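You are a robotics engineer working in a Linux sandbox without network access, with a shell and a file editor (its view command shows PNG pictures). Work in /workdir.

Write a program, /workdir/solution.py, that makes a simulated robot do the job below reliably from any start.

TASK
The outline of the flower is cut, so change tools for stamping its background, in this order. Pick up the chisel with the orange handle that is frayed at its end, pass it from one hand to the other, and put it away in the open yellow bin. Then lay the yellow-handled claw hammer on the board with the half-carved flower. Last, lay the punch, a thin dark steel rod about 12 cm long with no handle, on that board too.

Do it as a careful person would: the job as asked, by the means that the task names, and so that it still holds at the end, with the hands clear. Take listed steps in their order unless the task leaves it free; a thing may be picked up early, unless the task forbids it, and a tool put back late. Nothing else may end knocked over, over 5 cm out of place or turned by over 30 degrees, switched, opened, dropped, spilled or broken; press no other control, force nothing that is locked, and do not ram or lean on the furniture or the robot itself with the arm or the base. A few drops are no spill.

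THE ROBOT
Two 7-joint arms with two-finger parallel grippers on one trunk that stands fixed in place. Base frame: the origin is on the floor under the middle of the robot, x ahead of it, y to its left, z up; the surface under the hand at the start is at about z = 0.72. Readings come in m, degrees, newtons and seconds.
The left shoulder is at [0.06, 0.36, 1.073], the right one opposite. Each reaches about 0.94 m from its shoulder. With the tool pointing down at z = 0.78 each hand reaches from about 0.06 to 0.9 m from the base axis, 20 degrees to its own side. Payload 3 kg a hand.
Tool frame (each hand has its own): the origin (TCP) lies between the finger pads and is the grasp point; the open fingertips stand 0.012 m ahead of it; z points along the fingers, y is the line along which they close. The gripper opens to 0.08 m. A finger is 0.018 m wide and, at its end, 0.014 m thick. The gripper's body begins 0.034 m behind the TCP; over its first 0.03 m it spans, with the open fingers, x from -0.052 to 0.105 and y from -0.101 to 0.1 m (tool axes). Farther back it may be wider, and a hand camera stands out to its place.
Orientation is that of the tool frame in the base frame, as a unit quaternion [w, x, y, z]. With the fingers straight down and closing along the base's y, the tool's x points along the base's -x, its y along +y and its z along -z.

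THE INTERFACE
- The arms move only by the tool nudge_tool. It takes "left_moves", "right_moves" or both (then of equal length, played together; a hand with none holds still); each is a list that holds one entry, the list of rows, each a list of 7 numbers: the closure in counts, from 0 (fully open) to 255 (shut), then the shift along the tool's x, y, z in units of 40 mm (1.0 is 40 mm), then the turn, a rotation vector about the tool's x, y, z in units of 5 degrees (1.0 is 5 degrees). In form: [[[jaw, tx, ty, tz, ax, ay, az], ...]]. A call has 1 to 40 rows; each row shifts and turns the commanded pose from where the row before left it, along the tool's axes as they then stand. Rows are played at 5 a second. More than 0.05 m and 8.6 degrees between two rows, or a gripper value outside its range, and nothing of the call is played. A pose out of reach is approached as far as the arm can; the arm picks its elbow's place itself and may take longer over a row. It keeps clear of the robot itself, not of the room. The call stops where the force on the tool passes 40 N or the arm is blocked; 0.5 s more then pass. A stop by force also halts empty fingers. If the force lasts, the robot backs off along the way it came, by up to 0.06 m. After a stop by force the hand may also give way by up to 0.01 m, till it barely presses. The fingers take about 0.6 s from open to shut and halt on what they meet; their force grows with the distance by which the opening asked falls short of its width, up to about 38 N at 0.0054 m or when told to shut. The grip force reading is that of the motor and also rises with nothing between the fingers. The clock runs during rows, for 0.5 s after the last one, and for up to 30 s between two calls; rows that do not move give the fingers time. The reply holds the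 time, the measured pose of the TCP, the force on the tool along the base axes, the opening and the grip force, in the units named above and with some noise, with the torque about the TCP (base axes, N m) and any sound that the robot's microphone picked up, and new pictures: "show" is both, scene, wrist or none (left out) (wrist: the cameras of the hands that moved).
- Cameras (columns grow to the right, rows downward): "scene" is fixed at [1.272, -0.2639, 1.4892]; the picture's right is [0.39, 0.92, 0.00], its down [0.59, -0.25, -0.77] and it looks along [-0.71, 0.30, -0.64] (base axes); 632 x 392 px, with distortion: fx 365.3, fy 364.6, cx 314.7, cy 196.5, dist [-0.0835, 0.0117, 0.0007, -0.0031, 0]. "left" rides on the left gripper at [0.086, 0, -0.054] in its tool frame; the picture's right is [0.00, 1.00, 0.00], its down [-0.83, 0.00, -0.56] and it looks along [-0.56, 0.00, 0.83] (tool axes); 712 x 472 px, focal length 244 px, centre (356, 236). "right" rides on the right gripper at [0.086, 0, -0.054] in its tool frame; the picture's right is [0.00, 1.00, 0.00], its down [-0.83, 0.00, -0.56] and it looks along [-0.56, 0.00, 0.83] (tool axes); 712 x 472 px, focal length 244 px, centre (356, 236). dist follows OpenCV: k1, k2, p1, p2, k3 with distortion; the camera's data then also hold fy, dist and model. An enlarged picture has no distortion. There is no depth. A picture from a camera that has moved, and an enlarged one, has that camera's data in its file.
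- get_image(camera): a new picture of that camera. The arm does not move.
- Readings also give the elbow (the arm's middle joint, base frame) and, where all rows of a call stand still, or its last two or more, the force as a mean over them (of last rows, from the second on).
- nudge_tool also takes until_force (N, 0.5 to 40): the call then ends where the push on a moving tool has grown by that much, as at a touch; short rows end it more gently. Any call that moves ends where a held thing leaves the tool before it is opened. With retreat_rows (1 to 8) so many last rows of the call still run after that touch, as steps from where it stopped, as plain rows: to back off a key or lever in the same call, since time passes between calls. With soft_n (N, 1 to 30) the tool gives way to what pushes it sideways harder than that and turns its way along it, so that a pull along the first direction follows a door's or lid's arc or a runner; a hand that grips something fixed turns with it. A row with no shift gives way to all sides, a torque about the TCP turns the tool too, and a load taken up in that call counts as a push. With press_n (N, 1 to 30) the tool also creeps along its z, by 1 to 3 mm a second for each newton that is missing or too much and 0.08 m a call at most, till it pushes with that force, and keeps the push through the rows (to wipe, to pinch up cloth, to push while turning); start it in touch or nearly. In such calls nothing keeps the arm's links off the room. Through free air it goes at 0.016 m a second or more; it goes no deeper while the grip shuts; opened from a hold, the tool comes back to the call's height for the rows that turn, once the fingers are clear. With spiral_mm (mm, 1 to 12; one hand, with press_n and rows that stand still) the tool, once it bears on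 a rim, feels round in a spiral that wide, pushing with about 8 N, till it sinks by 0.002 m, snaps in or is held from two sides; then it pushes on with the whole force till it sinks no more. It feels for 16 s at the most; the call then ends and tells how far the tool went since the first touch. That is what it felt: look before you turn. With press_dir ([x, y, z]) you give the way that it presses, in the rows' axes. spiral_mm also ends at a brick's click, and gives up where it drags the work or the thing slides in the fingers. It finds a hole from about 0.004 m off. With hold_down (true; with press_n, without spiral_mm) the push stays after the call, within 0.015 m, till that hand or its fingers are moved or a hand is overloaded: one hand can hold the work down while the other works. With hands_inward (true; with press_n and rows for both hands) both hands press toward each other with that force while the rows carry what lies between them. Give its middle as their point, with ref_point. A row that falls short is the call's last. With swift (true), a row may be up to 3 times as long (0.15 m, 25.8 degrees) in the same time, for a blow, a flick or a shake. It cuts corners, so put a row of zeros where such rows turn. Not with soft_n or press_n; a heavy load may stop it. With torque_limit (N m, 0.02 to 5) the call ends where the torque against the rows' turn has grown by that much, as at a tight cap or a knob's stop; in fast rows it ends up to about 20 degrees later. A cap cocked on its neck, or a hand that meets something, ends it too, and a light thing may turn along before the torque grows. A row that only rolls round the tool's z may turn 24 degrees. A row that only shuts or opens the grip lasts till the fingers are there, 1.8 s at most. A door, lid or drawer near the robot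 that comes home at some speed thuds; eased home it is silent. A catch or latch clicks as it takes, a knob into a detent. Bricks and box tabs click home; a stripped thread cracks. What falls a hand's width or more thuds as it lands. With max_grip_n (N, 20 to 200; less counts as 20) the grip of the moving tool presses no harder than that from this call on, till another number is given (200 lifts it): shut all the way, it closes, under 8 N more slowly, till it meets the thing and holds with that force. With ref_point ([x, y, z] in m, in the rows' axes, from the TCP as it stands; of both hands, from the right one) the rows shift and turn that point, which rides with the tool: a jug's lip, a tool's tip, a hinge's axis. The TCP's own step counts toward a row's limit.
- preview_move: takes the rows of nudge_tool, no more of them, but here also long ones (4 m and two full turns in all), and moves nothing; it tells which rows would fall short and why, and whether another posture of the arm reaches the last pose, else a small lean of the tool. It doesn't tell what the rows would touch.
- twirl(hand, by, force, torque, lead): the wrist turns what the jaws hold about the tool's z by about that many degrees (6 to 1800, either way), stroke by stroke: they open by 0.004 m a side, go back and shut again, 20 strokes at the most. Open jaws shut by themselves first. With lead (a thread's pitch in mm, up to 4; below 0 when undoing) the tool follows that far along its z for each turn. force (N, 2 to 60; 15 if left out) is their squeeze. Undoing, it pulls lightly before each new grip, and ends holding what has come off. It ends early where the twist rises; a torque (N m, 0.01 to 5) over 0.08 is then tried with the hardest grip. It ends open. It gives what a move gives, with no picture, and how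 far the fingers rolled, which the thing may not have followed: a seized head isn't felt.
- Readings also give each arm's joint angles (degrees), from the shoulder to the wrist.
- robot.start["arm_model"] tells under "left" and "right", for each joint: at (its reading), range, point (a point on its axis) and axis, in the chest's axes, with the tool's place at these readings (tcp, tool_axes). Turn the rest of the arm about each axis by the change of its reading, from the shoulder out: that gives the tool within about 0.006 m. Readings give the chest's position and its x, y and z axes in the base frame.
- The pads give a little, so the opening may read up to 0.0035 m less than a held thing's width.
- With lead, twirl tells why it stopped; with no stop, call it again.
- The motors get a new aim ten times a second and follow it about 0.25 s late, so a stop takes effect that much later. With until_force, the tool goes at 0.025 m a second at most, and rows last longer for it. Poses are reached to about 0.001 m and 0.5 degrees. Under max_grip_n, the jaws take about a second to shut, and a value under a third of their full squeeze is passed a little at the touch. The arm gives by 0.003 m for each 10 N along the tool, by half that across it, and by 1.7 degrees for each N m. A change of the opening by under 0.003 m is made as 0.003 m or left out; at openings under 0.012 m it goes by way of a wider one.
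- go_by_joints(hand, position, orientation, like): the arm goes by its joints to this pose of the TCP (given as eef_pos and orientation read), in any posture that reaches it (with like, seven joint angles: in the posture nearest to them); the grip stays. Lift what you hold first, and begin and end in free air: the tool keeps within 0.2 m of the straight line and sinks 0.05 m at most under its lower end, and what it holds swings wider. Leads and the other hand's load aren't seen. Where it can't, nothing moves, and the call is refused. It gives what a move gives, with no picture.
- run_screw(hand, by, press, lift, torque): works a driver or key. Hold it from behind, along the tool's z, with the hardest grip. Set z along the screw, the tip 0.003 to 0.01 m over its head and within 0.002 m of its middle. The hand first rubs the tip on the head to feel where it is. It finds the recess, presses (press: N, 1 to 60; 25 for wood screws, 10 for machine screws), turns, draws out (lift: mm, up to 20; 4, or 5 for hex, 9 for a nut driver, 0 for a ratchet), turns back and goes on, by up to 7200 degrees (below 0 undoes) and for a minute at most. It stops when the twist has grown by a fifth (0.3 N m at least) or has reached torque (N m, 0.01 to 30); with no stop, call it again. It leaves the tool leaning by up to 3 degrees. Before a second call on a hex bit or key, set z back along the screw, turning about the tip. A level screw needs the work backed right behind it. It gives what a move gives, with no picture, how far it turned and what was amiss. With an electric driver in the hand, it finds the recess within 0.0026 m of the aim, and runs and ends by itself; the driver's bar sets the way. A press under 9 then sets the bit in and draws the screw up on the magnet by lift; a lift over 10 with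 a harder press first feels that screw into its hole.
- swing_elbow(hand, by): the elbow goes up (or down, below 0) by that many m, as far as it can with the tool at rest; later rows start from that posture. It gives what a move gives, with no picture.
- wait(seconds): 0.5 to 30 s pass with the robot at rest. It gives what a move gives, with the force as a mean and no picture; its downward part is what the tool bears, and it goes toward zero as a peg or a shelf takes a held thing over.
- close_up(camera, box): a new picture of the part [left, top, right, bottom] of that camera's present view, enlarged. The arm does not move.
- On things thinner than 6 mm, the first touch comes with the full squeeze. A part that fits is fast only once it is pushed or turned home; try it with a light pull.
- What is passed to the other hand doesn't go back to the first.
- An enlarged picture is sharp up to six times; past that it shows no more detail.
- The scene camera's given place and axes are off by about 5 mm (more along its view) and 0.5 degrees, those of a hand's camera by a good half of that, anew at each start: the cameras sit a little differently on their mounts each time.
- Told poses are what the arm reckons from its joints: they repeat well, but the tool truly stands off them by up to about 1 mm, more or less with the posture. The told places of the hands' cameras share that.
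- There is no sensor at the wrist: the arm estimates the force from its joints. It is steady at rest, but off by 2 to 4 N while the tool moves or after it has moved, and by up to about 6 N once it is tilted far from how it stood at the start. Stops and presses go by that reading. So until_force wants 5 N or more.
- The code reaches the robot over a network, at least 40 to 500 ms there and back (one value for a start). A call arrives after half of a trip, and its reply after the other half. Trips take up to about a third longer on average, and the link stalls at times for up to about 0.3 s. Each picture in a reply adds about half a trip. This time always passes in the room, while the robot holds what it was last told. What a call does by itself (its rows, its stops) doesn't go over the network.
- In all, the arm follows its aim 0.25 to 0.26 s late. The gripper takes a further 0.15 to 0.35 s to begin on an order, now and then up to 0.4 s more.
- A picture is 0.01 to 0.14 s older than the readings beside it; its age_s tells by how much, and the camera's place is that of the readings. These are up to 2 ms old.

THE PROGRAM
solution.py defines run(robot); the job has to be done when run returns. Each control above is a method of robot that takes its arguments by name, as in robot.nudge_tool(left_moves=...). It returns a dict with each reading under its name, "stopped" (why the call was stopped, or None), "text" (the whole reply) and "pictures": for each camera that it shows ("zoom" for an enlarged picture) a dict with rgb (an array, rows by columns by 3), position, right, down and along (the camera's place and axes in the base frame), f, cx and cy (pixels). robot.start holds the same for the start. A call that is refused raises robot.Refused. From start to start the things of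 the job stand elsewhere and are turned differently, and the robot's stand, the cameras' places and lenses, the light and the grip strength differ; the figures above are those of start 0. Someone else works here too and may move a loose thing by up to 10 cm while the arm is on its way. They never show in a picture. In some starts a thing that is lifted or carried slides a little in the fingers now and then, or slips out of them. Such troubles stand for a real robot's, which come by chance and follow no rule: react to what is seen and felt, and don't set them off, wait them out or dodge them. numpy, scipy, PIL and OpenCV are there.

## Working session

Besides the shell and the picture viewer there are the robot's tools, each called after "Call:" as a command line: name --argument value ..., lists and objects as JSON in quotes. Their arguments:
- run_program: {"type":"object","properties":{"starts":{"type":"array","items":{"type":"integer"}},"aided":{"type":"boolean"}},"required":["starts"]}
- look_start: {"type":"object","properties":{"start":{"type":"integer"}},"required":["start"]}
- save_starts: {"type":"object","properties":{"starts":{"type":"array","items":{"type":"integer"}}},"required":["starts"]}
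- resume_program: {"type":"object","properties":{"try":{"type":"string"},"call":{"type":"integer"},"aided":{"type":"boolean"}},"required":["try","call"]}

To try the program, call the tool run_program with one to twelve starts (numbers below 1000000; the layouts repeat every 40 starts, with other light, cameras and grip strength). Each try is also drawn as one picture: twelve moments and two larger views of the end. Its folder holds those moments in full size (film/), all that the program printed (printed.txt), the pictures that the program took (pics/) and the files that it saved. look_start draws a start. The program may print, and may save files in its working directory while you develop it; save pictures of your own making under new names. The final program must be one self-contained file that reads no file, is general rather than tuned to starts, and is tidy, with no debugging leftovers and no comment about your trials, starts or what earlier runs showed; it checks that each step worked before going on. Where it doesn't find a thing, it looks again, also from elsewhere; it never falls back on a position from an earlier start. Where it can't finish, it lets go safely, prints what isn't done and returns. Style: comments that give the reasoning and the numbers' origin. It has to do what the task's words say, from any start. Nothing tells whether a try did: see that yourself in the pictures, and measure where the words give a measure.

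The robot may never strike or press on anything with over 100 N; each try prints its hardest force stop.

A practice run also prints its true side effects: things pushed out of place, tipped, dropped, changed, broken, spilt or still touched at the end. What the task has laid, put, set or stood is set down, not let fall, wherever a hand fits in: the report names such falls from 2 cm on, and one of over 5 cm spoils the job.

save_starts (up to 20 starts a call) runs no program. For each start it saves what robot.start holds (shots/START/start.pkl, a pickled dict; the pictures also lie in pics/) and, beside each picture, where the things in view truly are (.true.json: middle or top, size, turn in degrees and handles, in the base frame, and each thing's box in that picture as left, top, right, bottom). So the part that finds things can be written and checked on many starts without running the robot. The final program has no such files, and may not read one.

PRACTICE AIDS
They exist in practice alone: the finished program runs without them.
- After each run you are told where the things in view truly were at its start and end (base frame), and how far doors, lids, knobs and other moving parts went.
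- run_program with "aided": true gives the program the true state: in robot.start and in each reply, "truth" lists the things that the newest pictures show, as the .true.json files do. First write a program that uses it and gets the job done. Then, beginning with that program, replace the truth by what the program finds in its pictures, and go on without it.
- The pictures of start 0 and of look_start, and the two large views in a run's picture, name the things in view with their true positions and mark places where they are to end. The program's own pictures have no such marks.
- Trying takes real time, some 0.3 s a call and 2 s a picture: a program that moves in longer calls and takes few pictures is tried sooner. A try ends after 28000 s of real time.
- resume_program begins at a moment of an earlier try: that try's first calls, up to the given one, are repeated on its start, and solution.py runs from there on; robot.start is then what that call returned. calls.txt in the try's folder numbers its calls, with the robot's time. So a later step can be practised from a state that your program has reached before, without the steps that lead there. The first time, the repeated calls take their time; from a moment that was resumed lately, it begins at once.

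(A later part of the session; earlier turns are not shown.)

```bash
cd /workdir; ls runs src dev; for s in 0 1 2; do echo == $s; grep -v "wood chip" runs/006_start$s/printed.txt | head -14 | cut -c1-170; done; cat runs/006_start1/calls.txt | sed -n 20,75p | tr '\n' ';'
```

```text
dev:
build.sh
explore.py
montage.py
quick.py
stub.py
util.py

runs:
003_start0
004_start0
005_start0
006_start0
006_start1
006_start2

src:
00_head.py
10_geometry.py
20_tools.py
40_hand.py
50_plan.py
60_job.py
== 0
chisel right [ 0.685 -0.324  0.74   1.745  0.   ] [-0.05   0.003  0.056] 0.17433987119522404
   inhand right chisel off [-0.0005 -0.0004 -0.0001] tilt 8 exp 3 w 0.029 t 17.8
   inhand right chisel off [-0.     -0.0008 -0.0004] tilt 8 exp 3 w 0.029 t 19.4
   inhand right chisel off [-0.0004 -0.0006 -0.0006] tilt 10 exp 7 w 0.029 t 21.6
   inhand right chisel off [-0.      0.0002 -0.0005] tilt 10 exp 7 w 0.029 t 26.8
   inhand right chisel off [-0.0002  0.0001 -0.0004] tilt 10 exp 7 w 0.029 t 28.2
   inhand left chisel off [ 0.0015 -0.0002 -0.0008] tilt 10 exp 7 w 0.0112 t 37.7
   inhand left chisel off [0.0007 0.0002 0.0005] tilt 25 exp 23 w 0.0112 t 42.6
   inhand left chisel off [0.0017 0.0005 0.0005] tilt 25 exp 23 w 0.0112 t 42.6
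   MOVED flat chisel with the frayed handle [0.502, 0.313, 0.927] 16.0 -> [0.506, 0.34, 0.736] 10.0 167
hammer left [ 0.72   0.07   0.737 -2.932  0.   ] [-8.000e-02  3.000e-03  3.142e+00] 0.5213574650344784
   inhand left hammer off [ 0.0001 -0.0052  0.0006] tilt 0 exp 0 w 0.0275 t 68.5
   inhand left hammer off [-0.     -0.0058  0.0006] tilt 1 exp 0 w 0.0275 t 70.2
   inhand left hammer off [-0.0003 -0.0053  0.0009] tilt 1 exp 0 w 0.0275 t 75.0
== 1
chisel right [ 0.736 -0.424  0.74   1.745  0.   ] [-0.05   0.003  0.056] 0.174506705299129
   inhand right chisel off [-0.      0.0003 -0.0003] tilt 8 exp 3 w 0.029 t 17.3
   inhand right chisel off [ 0.0002  0.0009 -0.0009] tilt 8 exp 3 w 0.029 t 19.0
   inhand right chisel off [0.0004 0.0006 0.0001] tilt 10 exp 7 w 0.029 t 22.0
   inhand right chisel off [ 0.0001  0.0014 -0.    ] tilt 10 exp 7 w 0.029 t 27.1
   inhand right chisel off [-0.0001  0.0014 -0.0004] tilt 10 exp 7 w 0.029 t 28.9
   inhand left chisel off [ 0.     -0.0002  0.0001] tilt 11 exp 7 w 0.0112 t 38.6
   inhand left chisel off [ 0.0027 -0.      0.0049] tilt 29 exp 24 w 0.0114 t 45.0
   inhand left chisel off [ 0.0027 -0.      0.0049] tilt 29 exp 24 w 0.0114 t 45.0
   MOVED flat chisel with the frayed handle [0.531, 0.208, 0.924] -122.0 -> [0.528, 0.2, 0.736] -123.0 5
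hammer right [ 0.77  -0.03   0.737  3.351  0.   ] [-8.000e-02  3.000e-03  3.142e+00] 0.6073451024684416
   inhand right hammer off [-0.001  -0.0073  0.0004] tilt 1 exp 0 w 0.0275 t 76.2
   inhand right hammer off [-0.001  -0.0082  0.0004] tilt 1 exp 0 w 0.0275 t 78.1
   inhand right hammer off [-0.0065 -0.0067 -0.0284] tilt 27 exp 0 w 0.0277 t 89.5
== 2
chisel right [ 0.688 -0.374  0.74   1.763  0.   ] [-0.05   0.003  0.056] 0.5004231437569983
   inhand right chisel off [ 0.0003 -0.0002  0.    ] tilt 14 exp 3 w 0.0293 t 17.2
   inhand right chisel off [-0.0003 -0.0002 -0.0002] tilt 13 exp 3 w 0.0293 t 18.7
   inhand right chisel off [-0.0002 -0.0002  0.0005] tilt 15 exp 7 w 0.0293 t 21.3
   inhand right chisel off [-0.     -0.0003  0.    ] tilt 15 exp 7 w 0.0293 t 26.5
   inhand right chisel off [ 0.0004 -0.0003 -0.    ] tilt 15 exp 7 w 0.0293 t 28.0
   inhand left chisel off [ 0.0002 -0.0005  0.0007] tilt 15 exp 7 w 0.0118 t 37.3
   inhand left chisel off [ 0.0002 -0.0003  0.002 ] tilt 28 exp 24 w 0.0118 t 42.8
   inhand left chisel off [ 0.0002 -0.0003  0.002 ] tilt 28 exp 24 w 0.0118 t 42.8
   MOVED flat chisel with the frayed handle [0.472, 0.277, 0.927] -155.0 -> [0.466, 0.27, 0.736] -156.0 6
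hammer left [0.72  0.02  0.737 0.209 0.   ] [-0.08   0.003  0.   ] 0.6258535471711331
   inhand left hammer off [-0.0009  0.0052 -0.0005] tilt 1 exp 0 w 0.0277 t 69.8
   inhand left hammer off [-0.0004  0.0055 -0.0025] tilt 1 exp 0 w 0.0277 t 71.4
   inhand left hammer off [ 0.0169  0.0059 -0.0435] tilt 42 exp 0 w 0.0279 t 76.4
20 27.3 s get_image;21 28.9 s nudge_tool;22 29.1 s get_image;23 31.3 s nudge_tool;24 33.0 s nudge_tool;25 34.4 s nudge_tool;26 35.7 s nudge_tool;27 38.6 s nudge_tool;28 38.8 s get_image;29 45.0 s nudge_tool;30 45.1 s get_image;31 45.4 s get_image;32 46.6 s nudge_tool;33 53.5 s nudge_tool;34 54.8 s nudge_tool;35 56.2 s nudge_tool;36 58.1 s nudge_tool;37 58.2 s get_image;38 61.3 s nudge_tool;39 65.7 s nudge_tool;40 65.8 s get_image;41 69.0 s nudge_tool;42 70.6 s nudge_tool;43 70.7 s get_image;44 72.1 s nudge_tool;45 74.6 s nudge_tool;46 76.2 s nudge_tool;47 76.5 s get_image;48 78.1 s nudge_tool;49 78.2 s get_image;50 87.2 s nudge_tool;51 89.5 s nudge_tool;52 89.6 s get_image;53 91.0 s nudge_tool;54 92.7 s nudge_tool;55 94.5 s nudge_tool;56 96.0 s nudge_tool;57 97.8 s nudge_tool;58 98.0 s get_image;59 103.2 s nudge_tool;60 103.4 s get_image;61 107.8 s nudge_tool;62 109.3 s nudge_tool;63 109.5 s get_image;64 110.9 s nudge_tool;65 113.3 s nudge_tool;66 115.0 s nudge_tool;67 115.2 s get_image;68 116.5 s nudge_tool;69 118.2 s nudge_tool;70 119.5 s nudge_tool;71 121.3 s nudge_tool;72 121.5 s get_image;73 125.3 s nudge_tool;74 126.5 s nudge_tool;75 126.7 s get_image;
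```

View /workdir/runs/006_start1/film.png

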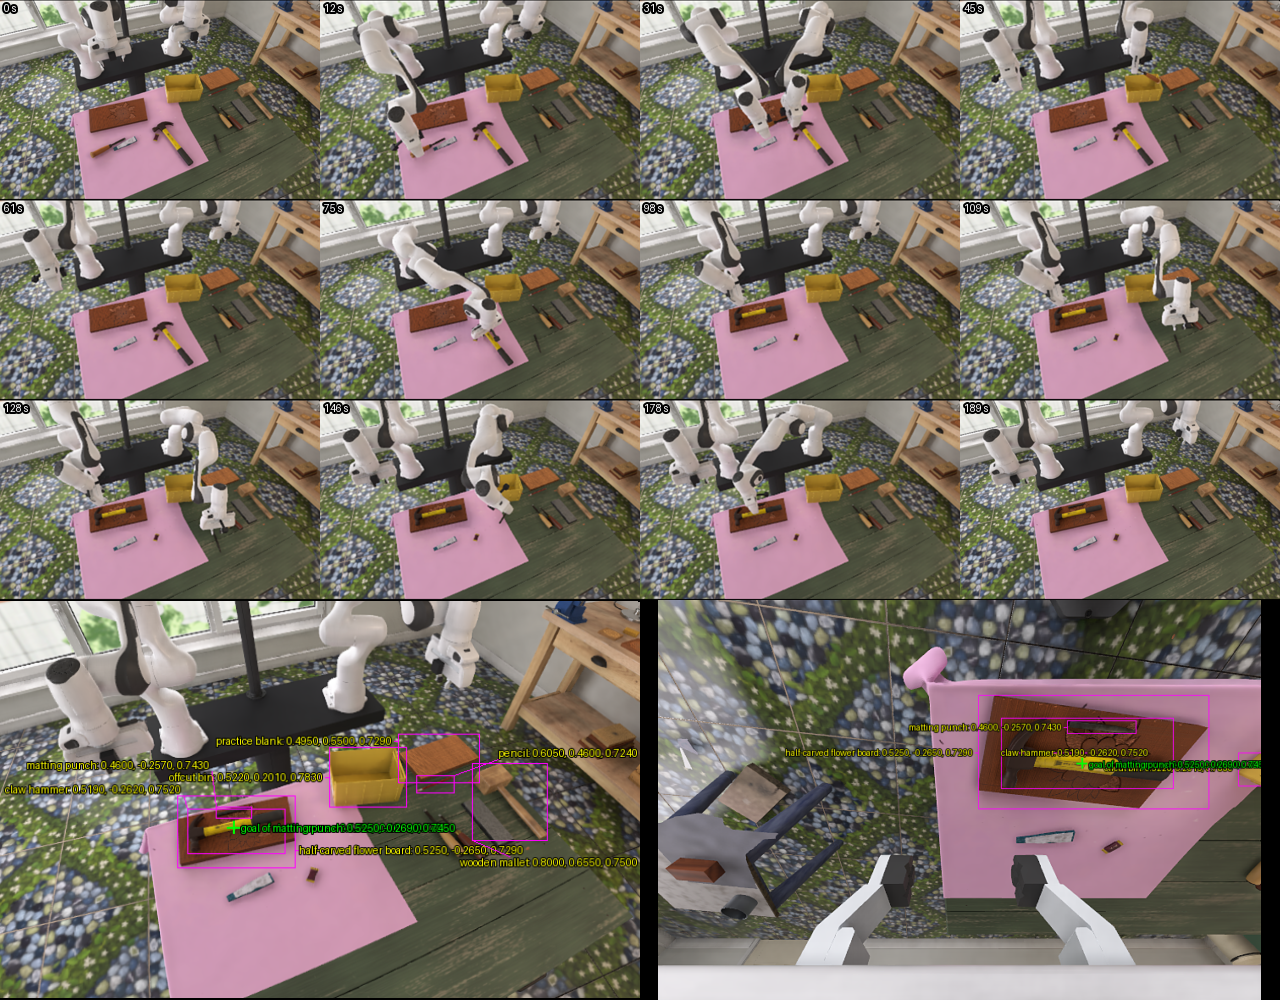

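```bash
cd /workdir && ls -la . src dev runs && wc -l src/* dev/* && cat src/00_head.py src/10_geometry.py
```

```text
.:
total 84
drwxr-xr-x 10 agent agent  4096 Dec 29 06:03 .
drwxr-xr-x 22 root  root   4096 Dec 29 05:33 ..
drwxr-xr-x  2 agent agent  4096 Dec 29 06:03 __pycache__
drwxr-xr-x  2 agent agent  4096 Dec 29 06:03 dev
drwxr-xr-x  2 agent agent  4096 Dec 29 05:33 pics
drwxr-xr-x  8 agent agent  4096 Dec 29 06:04 runs
drwxr-xr-x 42 agent agent  4096 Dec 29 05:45 shots
-rw-r--r--  1 agent agent 43428 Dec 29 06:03 solution.py
drwxr-xr-x  2 agent agent  4096 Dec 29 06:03 src
drwxr-xr-x  3 agent agent  4096 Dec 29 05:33 start0
drwxr-xr-x  2 agent agent  4096 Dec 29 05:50 tmp

dev:
total 36
drwxr-xr-x  2 agent agent 4096 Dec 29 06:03 .
drwxr-xr-x 10 agent agent 4096 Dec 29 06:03 ..
-rwxr-xr-x  1 agent agent  276 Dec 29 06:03 build.sh
-rw-r--r--  1 agent agent 1534 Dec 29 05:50 explore.py
-rw-r--r--  1 agent agent  628 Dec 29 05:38 montage.py
-rw-r--r--  1 agent agent 4175 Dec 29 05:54 quick.py
-rw-r--r--  1 agent agent 2121 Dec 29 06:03 stub.py
-rw-r--r--  1 agent agent 1625 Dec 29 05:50 util.py

runs:
total 32
drwxr-xr-x  8 agent agent 4096 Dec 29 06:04 .
drwxr-xr-x 10 agent agent 4096 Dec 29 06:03 ..
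drwxr-xr-x  4 agent agent 4096 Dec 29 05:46 003_start0
drwxr-xr-x  4 agent agent 4096 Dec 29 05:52 004_start0
drwxr-xr-x  4 agent agent 4096 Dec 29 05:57 005_start0
drwxr-xr-x  4 agent agent 4096 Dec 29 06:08 006_start0
drwxr-xr-x  4 agent agent 4096 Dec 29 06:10 006_start1
drwxr-xr-x  4 agent agent 4096 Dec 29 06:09 006_start2

src:
total 60
drwxr-xr-x  2 agent agent  4096 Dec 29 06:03 .
drwxr-xr-x 10 agent agent  4096 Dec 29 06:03 ..
-rw-r--r--  1 agent agent  1736 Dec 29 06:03 00_head.py
-rw-r--r--  1 agent agent  7912 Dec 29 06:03 10_geometry.py
-rw-r--r--  1 agent agent  4475 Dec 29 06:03 20_tools.py
-rw-r--r--  1 agent agent  3730 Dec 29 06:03 40_hand.py
-rw-r--r--  1 agent agent 13142 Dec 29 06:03 50_plan.py
-rw-r--r--  1 agent agent 10312 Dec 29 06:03 60_job.py
   47 src/00_head.py
  175 src/10_geometry.py
  108 src/20_tools.py
   93 src/40_hand.py
  235 src/50_plan.py
  240 src/60_job.py
    8 dev/build.sh
   25 dev/explore.py
   14 dev/montage.py
   61 dev/quick.py
   30 dev/stub.py
   28 dev/util.py
 1064 total
"""Change tools for stamping the flower's background.

1. One hand lifts the frayed chisel by its handle, the other takes it by the
   blade and sets it into the yellow bin.
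2. The claw hammer is laid on the flower board.
3. The punch is laid beside it.

Everything is found with the hand cameras by fitting the things' shapes to the
pictures. Grips and routes are chosen with a model of the arms, so that they
are in reach and clear of the bin. Each step ends with a look at its result,
and is repeated from a new look if a thing was moved or has slipped.
Lengths are in m and angles in radians.
"""
from collections import namedtuple

import cv2
import numpy as np
from scipy.spatial.transform import Rotation

DEG = np.pi / 180

TABLE = 0.72            # height of the bench top, as the task gives it
JOINT_MARGIN = 4 * DEG  # kept from the ends of the joints' ranges

# The gripper, from the robot's description.
FULL_OPENING = 0.08
TIP = 0.012             # the fingertips stand this far ahead of the TCP
PAD = 0.003             # the middle of the 0.018 m pads, ahead of the TCP
PALM = 0.034            # the body begins this far behind the TCP

# The bin and the board, as measured on them.
BIN_LENGTH, BIN_WIDTH = 0.235, 0.15
BIN_WALL = 0.004
BIN_FLOOR, BIN_FRONT, BIN_RIM = TABLE + 0.004, TABLE + 0.065, TABLE + 0.125
BOARD_LENGTH, BOARD_WIDTH = 0.378, 0.183
BOARD_TOP = TABLE + 0.018

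# The tallest loose thing that is passed over is the hammer on the board
# (0.047 m); at this height a carried tool clears it by 0.02 m.
CARRY = TABLE + 0.085
HOVER = 0.09            # the last look is taken this far above a grip or a place


class Setback(Exception):
    """A step did not work out; it is begun again from a new look."""


# ---------------------------------------------------------------------------
# Poses and the arm's model
# ---------------------------------------------------------------------------
# Every pose of a hand is five numbers: x, y, z of the TCP, yaw and pitch. The
# closing axis always stays level. Yaw is the heading of the tool's -x, the
# side away from the camera; it is not wrapped, so that it also tells how far
# the wrist is wound. Pitch leans the fingertips toward the camera's side.

def tool_axes(poses):
    poses = np.asarray(poses, float)
    c, s = np.cos(poses[..., 3]), np.sin(poses[..., 3])
    cp, sp = np.cos(poses[..., 4]), np.sin(poses[..., 4])
    x = np.stack([-c * cp, -s * cp, sp], -1)
    y = np.stack([-s, c, 0 * c], -1)
    z = np.stack([-c * sp, -s * sp, -cp], -1)
    return np.stack([x, y, z], -1)


def heading(yaw):
    return np.stack([np.cos(yaw), np.sin(yaw)], -1)


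def across(yaw):
    return heading(yaw + np.pi / 2)


def wrap(angle, period=2 * np.pi):
    return (angle + period / 2) % period - period / 2


def to_local(xy, place):
    """Points in the frame of a thing whose place is (x, y, yaw)."""
    d = np.asarray(xy)[..., :2] - place[:2]
    return np.stack([d @ heading(place[2]), d @ across(place[2])], -1)


def to_world(uv, place):
    uv = np.asarray(uv)
    return place[:2] + uv[..., :1] * heading(place[2]) + uv[..., 1:2] * across(place[2])


def grid(*axes):
    return np.stack(np.meshgrid(*axes, indexing="ij"), -1).reshape(-1, len(axes))


def unit(v):
    return v / np.linalg.norm(v, axis=-1, keepdims=True)


def hand_spheres():
    """The gripper's body as spheres (x, y, z, radius) in the tool frame.

    The body is 0.044 m thick and 0.206 m wide; the block on its back and the
    camera on its stalk make up the span from x = -0.052 to 0.105 m.
    """
    body = grid([-0.012, 0.012], np.linspace(-0.093, 0.093, 11), [-0.044, -0.07, -0.1], [0.01])
    block = grid([-0.044], [-0.01, 0.01], [-0.052, -0.077], [0.009])
    camera = [[0.093, 0, -0.062, 0.026], [0.055, 0, -0.085, 0.012]]
    handles = grid([0], [-0.075, 0.075], [-0.125], [0.025])
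    return np.vstack([body, block, camera, handles])


def finger_points(poses, opening):
    """The middles of both fingertips and both knuckles, at each of poses."""
    half = np.broadcast_to(opening, poses.shape[:-1])[..., None] / 2
    y = (half + [0.007, 0.007, 0.017, 0.017]) * [-1, 1, -1, 1]
    local = np.stack(np.broadcast_arrays(0.0, y, [PAD, PAD, -0.022, -0.022]), -1)
    return poses[..., None, :3] + local @ np.swapaxes(tool_axes(poses), -1, -2)


def low_corners(poses):
    """Points along the lower edges of the gripper's body, at each of poses."""
    local = np.vstack([grid([-0.014, 0.014], np.linspace(-0.09, 0.09, 9), [-0.042]),
                       [[-0.044, 0, -0.052], [0.093, 0, -0.046]]])
    return poses[..., None, :3] + local @ np.swapaxes(tool_axes(poses), -1, -2)


class Arm:
    """Kinematics from robot.start["arm_model"], for many postures at once."""

    def __init__(self, start, hand):
        model = start["arm_model"][hand]
        chest, origin = np.array(start["chest axes"]), np.array(start["chest position"])
        self.side = 1 if hand == "left" else -1
        self.rest = np.radians(model["at"])
        self.limits = np.radians(model["range"])
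        self.points = origin + np.array(model["point"]) @ chest
        self.axes = unit(np.array(model["axis"]) @ chest)
        self.tcp = origin + np.array(model["tcp"]) @ chest
        self.tool = (np.array(model["tool_axes"]) @ chest).T
        self.shoulder = self.points[0]
        self.cross = np.cross(np.eye(3), self.axes[:, None])
        self.link_of, self.spheres = self.link_spheres()
        self.outline = self.spheres[:, 3] > 0.02

    def link_spheres(self):
        """Elbow, forearm and wrist as spheres; the forearm's fork bulges inward."""
        elbow, wrist, down = self.points[3], self.points[4], self.tool[:, 2]
        ahead, inward = -self.side * self.axes[4], -self.side * self.axes[5]
        knuckle = self.tcp + down * ((wrist - self.tcp) @ down)
        rows = [(3, elbow + 0.05 * k * self.axes[3], 0.062) for k in (-1, 1)]
        rows += [(4, wrist - a * ahead + b * inward, r) for a, b, r in (
            (0.29, 0, 0.06), (0.22, 0, 0.06), (0.17, 0.04, 0.05), (0.12, 0.075, 0.042),
            (0.06, 0.085, 0.045), (0, 0.085, 0.052), (0, 0.045, 0.052), (0, 0, 0.05))]
        rows += [(5, knuckle + d * down, 0.05) for d in (-0.03, 0.01, 0.05)]
        rows += [(5, (knuckle + wrist) / 2, 0.05), (6, knuckle + 0.075 * down, 0.046)]
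        rows += [(6, self.tcp + self.tool @ s[:3], s[3]) for s in hand_spheres()]
        return (np.array([r[0] for r in rows]), np.array([[*r[1], r[2]] for r in rows]))

    def links(self, q):
        """Turn and shift of each link from where it was at the start."""
        turn, shift = np.tile(np.eye(3), (len(q), 1, 1)), np.zeros((len(q), 3))
        turns, shifts = [], []
        for j, k in enumerate(self.cross):
            a = (q[:, j] - self.rest[j])[:, None, None]
            step = np.eye(3) + np.sin(a) * k + (1 - np.cos(a)) * (k @ k)
            pivot = shift + turn @ self.points[j]
            turn = turn @ step
            shift = pivot - turn @ self.points[j]
            turns.append(turn)
            shifts.append(shift)
        return np.stack(turns, 1), np.stack(shifts, 1)

    def solve(self, poses, q, steps):
        """Damped least squares from postures q, as the arm itself follows rows.

        Returns the postures and whether each one reaches its pose.
        """
        want, q = tool_axes(poses), q.copy()
        low, high = (self.limits + [JOINT_MARGIN, -JOINT_MARGIN]).T
        for step in range(steps + 1):
            turn, shift = self.links(q)
            tcp = shift[:, 6] + turn[:, 6] @ self.tcp
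            have = turn[:, 6] @ self.tool
            twist = 0.5 * np.cross(have, want, axis=1).sum(2)
            # A radian counts as 0.2 m, the distance from the wrist to the TCP.
            error = np.hstack([poses[:, :3] - tcp, 0.2 * twist])
            size = np.linalg.norm(error, axis=1)
            if step == steps or size.max() < 1e-4:
                break
            axes = np.einsum("njab,jb->nja", turn, self.axes)
            pivots = shift + np.einsum("njab,jb->nja", turn, self.points)
            jac = np.concatenate([np.cross(axes, tcp[:, None] - pivots), 0.2 * axes], 2)
            gram = jac.transpose(0, 2, 1) @ jac + (1e-5 + 0.02 * size)[:, None, None] * np.eye(6)
            q = np.clip(q + (jac @ np.linalg.solve(gram, error[..., None]))[..., 0], low, high)
        upright = (have * want).sum((1, 2)) > 2
        return q, (size < 0.0007) & upright

    def postures(self, poses):
        """Elbow-up postures for poses, and whether they reach them."""
        d = poses[:, :2] - self.shoulder[:2]
        bearing = np.arctan2(d[:, 1], d[:, 0])
        far = np.clip((np.linalg.norm(d, axis=1) - 0.4) / 0.45, 0, 1)
        q = np.zeros((len(poses), 7))
        q[:, 0] = -self.side * bearing
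        q[:, 1], q[:, 3], q[:, 5] = 0.2 + far, 2.5 - 1.4 * far, 0.6
        q[:, 6] = self.side * (poses[:, 3] - bearing)
        wound = (q[:, 6] < self.limits[6, 0] - 0.5) | (q[:, 6] > self.limits[6, 1] + 0.5)
        q, reached = self.solve(poses, q, 25)
        return q, reached & ~wound

    def body(self, q):
        """Centres of the spheres at postures q."""
        turn, shift = self.links(q)
        return shift[:, self.link_of] + np.einsum(
            "nsab,sb->nsa", turn[:, self.link_of], self.spheres[:, :3])


def gap_to_bin(points, place):
    """Distance of points from the bin, taken as a solid box."""
    out = np.abs(to_local(points, place)) - [BIN_LENGTH / 2, BIN_WIDTH / 2]
    out = np.concatenate([out, points[..., 2:] - BIN_RIM], -1)
    return np.linalg.norm(np.maximum(out, 0), axis=-1) + np.minimum(out.max(-1), 0)
```

```bash
cd /workdir && cat src/20_tools.py src/40_hand.py
```

```text
# ---------------------------------------------------------------------------
# The three tools
# ---------------------------------------------------------------------------
# A tool's pose is five numbers as well: its middle, the heading of its axis,
# and how far that axis dips. A station is a distance along the axis from the
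# middle. A hold tells how a tool sits in a hand: the station between the
# pads, how far ahead of the TCP that is, and the tool's dip at zero pitch
# (near pi if the axis points to the camera's side).

Hold = namedtuple("Hold", "station depth dip")


class Tool:
    """A tool as rods (station and offset of both ends, radius, colour)."""

    def __init__(self, name, rods, height, dip, balance):
        self.name, self.rods = name, rods
        self.height, self.dip, self.balance = height, dip, balance
        spheres = []
        for u0, v0, u1, v1, radius, _ in rods:
            count = int(np.hypot(u1 - u0, v1 - v0) / 0.012) + 2
            spheres += [(u, v, radius) for u, v in np.linspace((u0, v0), (u1, v1), count)]
        self.spheres = np.array(spheres)

    def lying(self, places, support):
        """Poses of the tool at rest at places (x, y, yaw)."""
        x, y, yaw = np.moveaxis(np.asarray(places), -1, 0)
        return np.stack(np.broadcast_arrays(x, y, support + self.height, yaw, self.dip), -1)

    def width_at(self, station):
        on_axis = self.spheres[self.spheres[:, 1] == 0]
        return 2 * on_axis[np.abs(on_axis[:, 0] - station).argmin(), 2]


# Shapes as measured on the tools. The chisel rests on its handle, with the
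# blade dipping a little. The hammer may lie on either cheek, so its claw is
# given to both sides. The punch is square and cannot roll.
CHISEL = Tool("chisel", [(-0.097, 0, -0.093, 0, 0.017, None),
                         (-0.086, 0, -0.034, 0, 0.0148, "orange"),
                         (-0.026, 0, -0.002, 0, 0.0125, "orange"),
                         (0.007, 0, 0.014, 0, 0.0095, "steel"),
                         (0.026, 0, 0.101, 0, 0.0055, "steel")],
              height=0.0138, dip=3.2 * DEG, balance=-0.05)
HAMMER = Tool("hammer", [(-0.138, -0.03, -0.138, 0.03, 0.013, "steel"),
                         (-0.13, 0.055, -0.105, 0.062, 0.01, None),
                         (-0.13, -0.055, -0.105, -0.062, 0.01, None),
                         (-0.122, 0, -0.108, 0, 0.016, "steel"),
                         (-0.096, 0, 0.046, 0, 0.0135, "yellow"),
                         (0.06, 0, 0.14, 0, 0.016, "steel")],
              height=0.014, dip=0.0, balance=-0.08)
PUNCH = Tool("punch", [(-0.054, 0, 0.054, 0, 0.005, "steel")],
             height=0.005, dip=0.0, balance=0.0)


def axis_of(poses):
    return -tool_axes(poses)[..., 0]


def points_on(poses, local):
    """Points (station, offset) of a tool at each of poses."""
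    axes = tool_axes(poses)[..., None, :, :]
    return poses[..., None, :3] - local[:, :1] * axes[..., 0] + local[:, 1:2] * axes[..., 1]


def held_pose(hand_poses, hold):
    """Where a tool is that a hand holds."""
    station, depth, dip = (np.asarray(h)[..., None] for h in hold)
    angles = hand_poses[..., 3:] + dip * [0, 1]
    poses = np.concatenate([hand_poses[..., :3] + depth * tool_axes(hand_poses)[..., 2]
                            + 0 * dip, angles], -1)
    poses[..., :3] -= station * axis_of(poses)
    return poses


def holding_pose(poses, hold):
    """Where a hand must be for the tool that it holds to be at poses."""
    hand = np.array(poses, float)
    hand[..., :3] += hold.station * axis_of(hand)
    if np.cos(hold.dip) < 0:
        hand[..., 3] += np.pi
        hand[..., 4] = np.pi - hand[..., 4]
    hand[..., 4] = wrap(hand[..., 4] - hold.dip)
    hand[..., :3] -= hold.depth * tool_axes(hand)[..., 2]
    return hand


def windings(poses):
    """The poses with the wrist wound either way, and the row each one came from."""
    both = np.repeat(poses, 2, 0)
    both[:, 3] = both[:, 3] % (2 * np.pi) - np.tile([0, 2 * np.pi], len(poses))
    return both, np.repeat(np.arange(len(poses)), 2)


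def raised(poses, by):
    return poses + np.array([0, 0, by, 0, 0])


def place_of(pose):
    return pose[..., [0, 1, 3]]


def board_margin(tool, poses, board):
    """How far the tool's outline stays within the board's edges."""
    inside = [BOARD_LENGTH / 2, BOARD_WIDTH / 2] - np.abs(
        to_local(points_on(poses, tool.spheres), board))
    return (inside.min(-1) - tool.spheres[:, 2]).min(-1)


# ---------------------------------------------------------------------------
# Moving a hand
# ---------------------------------------------------------------------------

class Hand:
    """One arm: its readings, its rows, its fingers and what they hold."""

    def __init__(self, robot, readings, name):
        self.robot, self.readings, self.name = robot, readings, name
        self.arm = Arm(robot.start, name)
        self.opening = FULL_OPENING
        self.load = self.hold = self.held_width = None
        self.lost_at = None

    def reading(self, what):
        return np.array(self.readings[f"{self.name}_{what}"], float)

    @property
    def q(self):
        return np.radians(self.reading("joint angles"))

    @property
    def width(self):
        return float(self.reading("grip_width"))

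    @property
    def axes(self):
        return Rotation.from_quat(np.roll(self.reading("orientation"), -1)).as_matrix()

    @property
    def pose(self):
        axes, q = self.axes, self.q
        wound = self.arm.side * (q[6] - q[0] - q[2])
        yaw = wound + wrap(np.arctan2(-axes[0, 1], axes[1, 1]) - wound)
        return np.array([*self.reading("eef_pos"), yaw, np.arctan2(axes[2, 0], -axes[2, 2])])

    def play(self, rows, **options):
        """Play rows of shifts and turns; returns why they were stopped, if they were."""
        jaw = 255 * (1 - self.opening / FULL_OPENING)
        rows = [[jaw, *map(float, row)] for row in rows]
        for first in range(0, len(rows), 40):
            moves = {f"{self.name}_moves": [rows[first:first + 40]]}
            reply = self.robot.nudge_tool(**moves, **options)
            self.readings.update(reply)
            self.check_load()
            if reply["stopped"]:
                return reply["stopped"]
        return None

    def check_load(self):
        # Shut on nothing, the fingers read under 0.0005 m; the blade's flat is 0.003 m.
        if self.load and self.width < 0.0008:
            tool, self.load, self.lost_at = self.load, None, self.pose[:2]
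            raise Setback(f"the {tool.name} slipped out of the {self.name} hand")

    def move(self, *way, **options):
        """Go through the poses of way in straight lines, more gently with a load."""
        step, turn = (0.03, 6.5 * DEG) if self.load else (0.04, 8 * DEG)
        last, axes, rows = self.pose, self.axes, []
        for goal in way:
            change = goal - last
            count = int(max(np.linalg.norm(change[:3]) / step,
                            np.linalg.norm(change[3:]) / turn)) + 1
            for pose in np.linspace(last, goal, count + 1)[1:]:
                new = tool_axes(pose)
                rows.append([*axes.T @ change[:3] / count / 0.04,
                             *Rotation.from_matrix(axes.T @ new).as_rotvec() / (5 * DEG)])
                axes = new
            # The arm lags by a row; a still one keeps it from cutting the corner.
            rows.append([0] * 6)
            last = goal
        return self.play(rows, **options)

    def go(self, *way):
        """A move through free air, which has to arrive."""
        stopped = self.move(*way)
        if stopped or np.linalg.norm(self.pose[:3] - way[-1][:3]) > 0.008:
            raise Setback(f"the {self.name} hand did not arrive: {stopped or 'out of reach'}")

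    def feel(self, *way):
        """A slow move that ends at a touch; 7 N is safely above the reading's drift."""
        return bool(self.move(*way, until_force=7))

    def open(self, opening):
        self.load, self.opening = None, float(min(opening, FULL_OPENING))
        self.play([[0] * 6] * 2)

    def shut(self):
        self.opening = 0.0
        self.play([[0] * 6] * 3)
        return self.width
```

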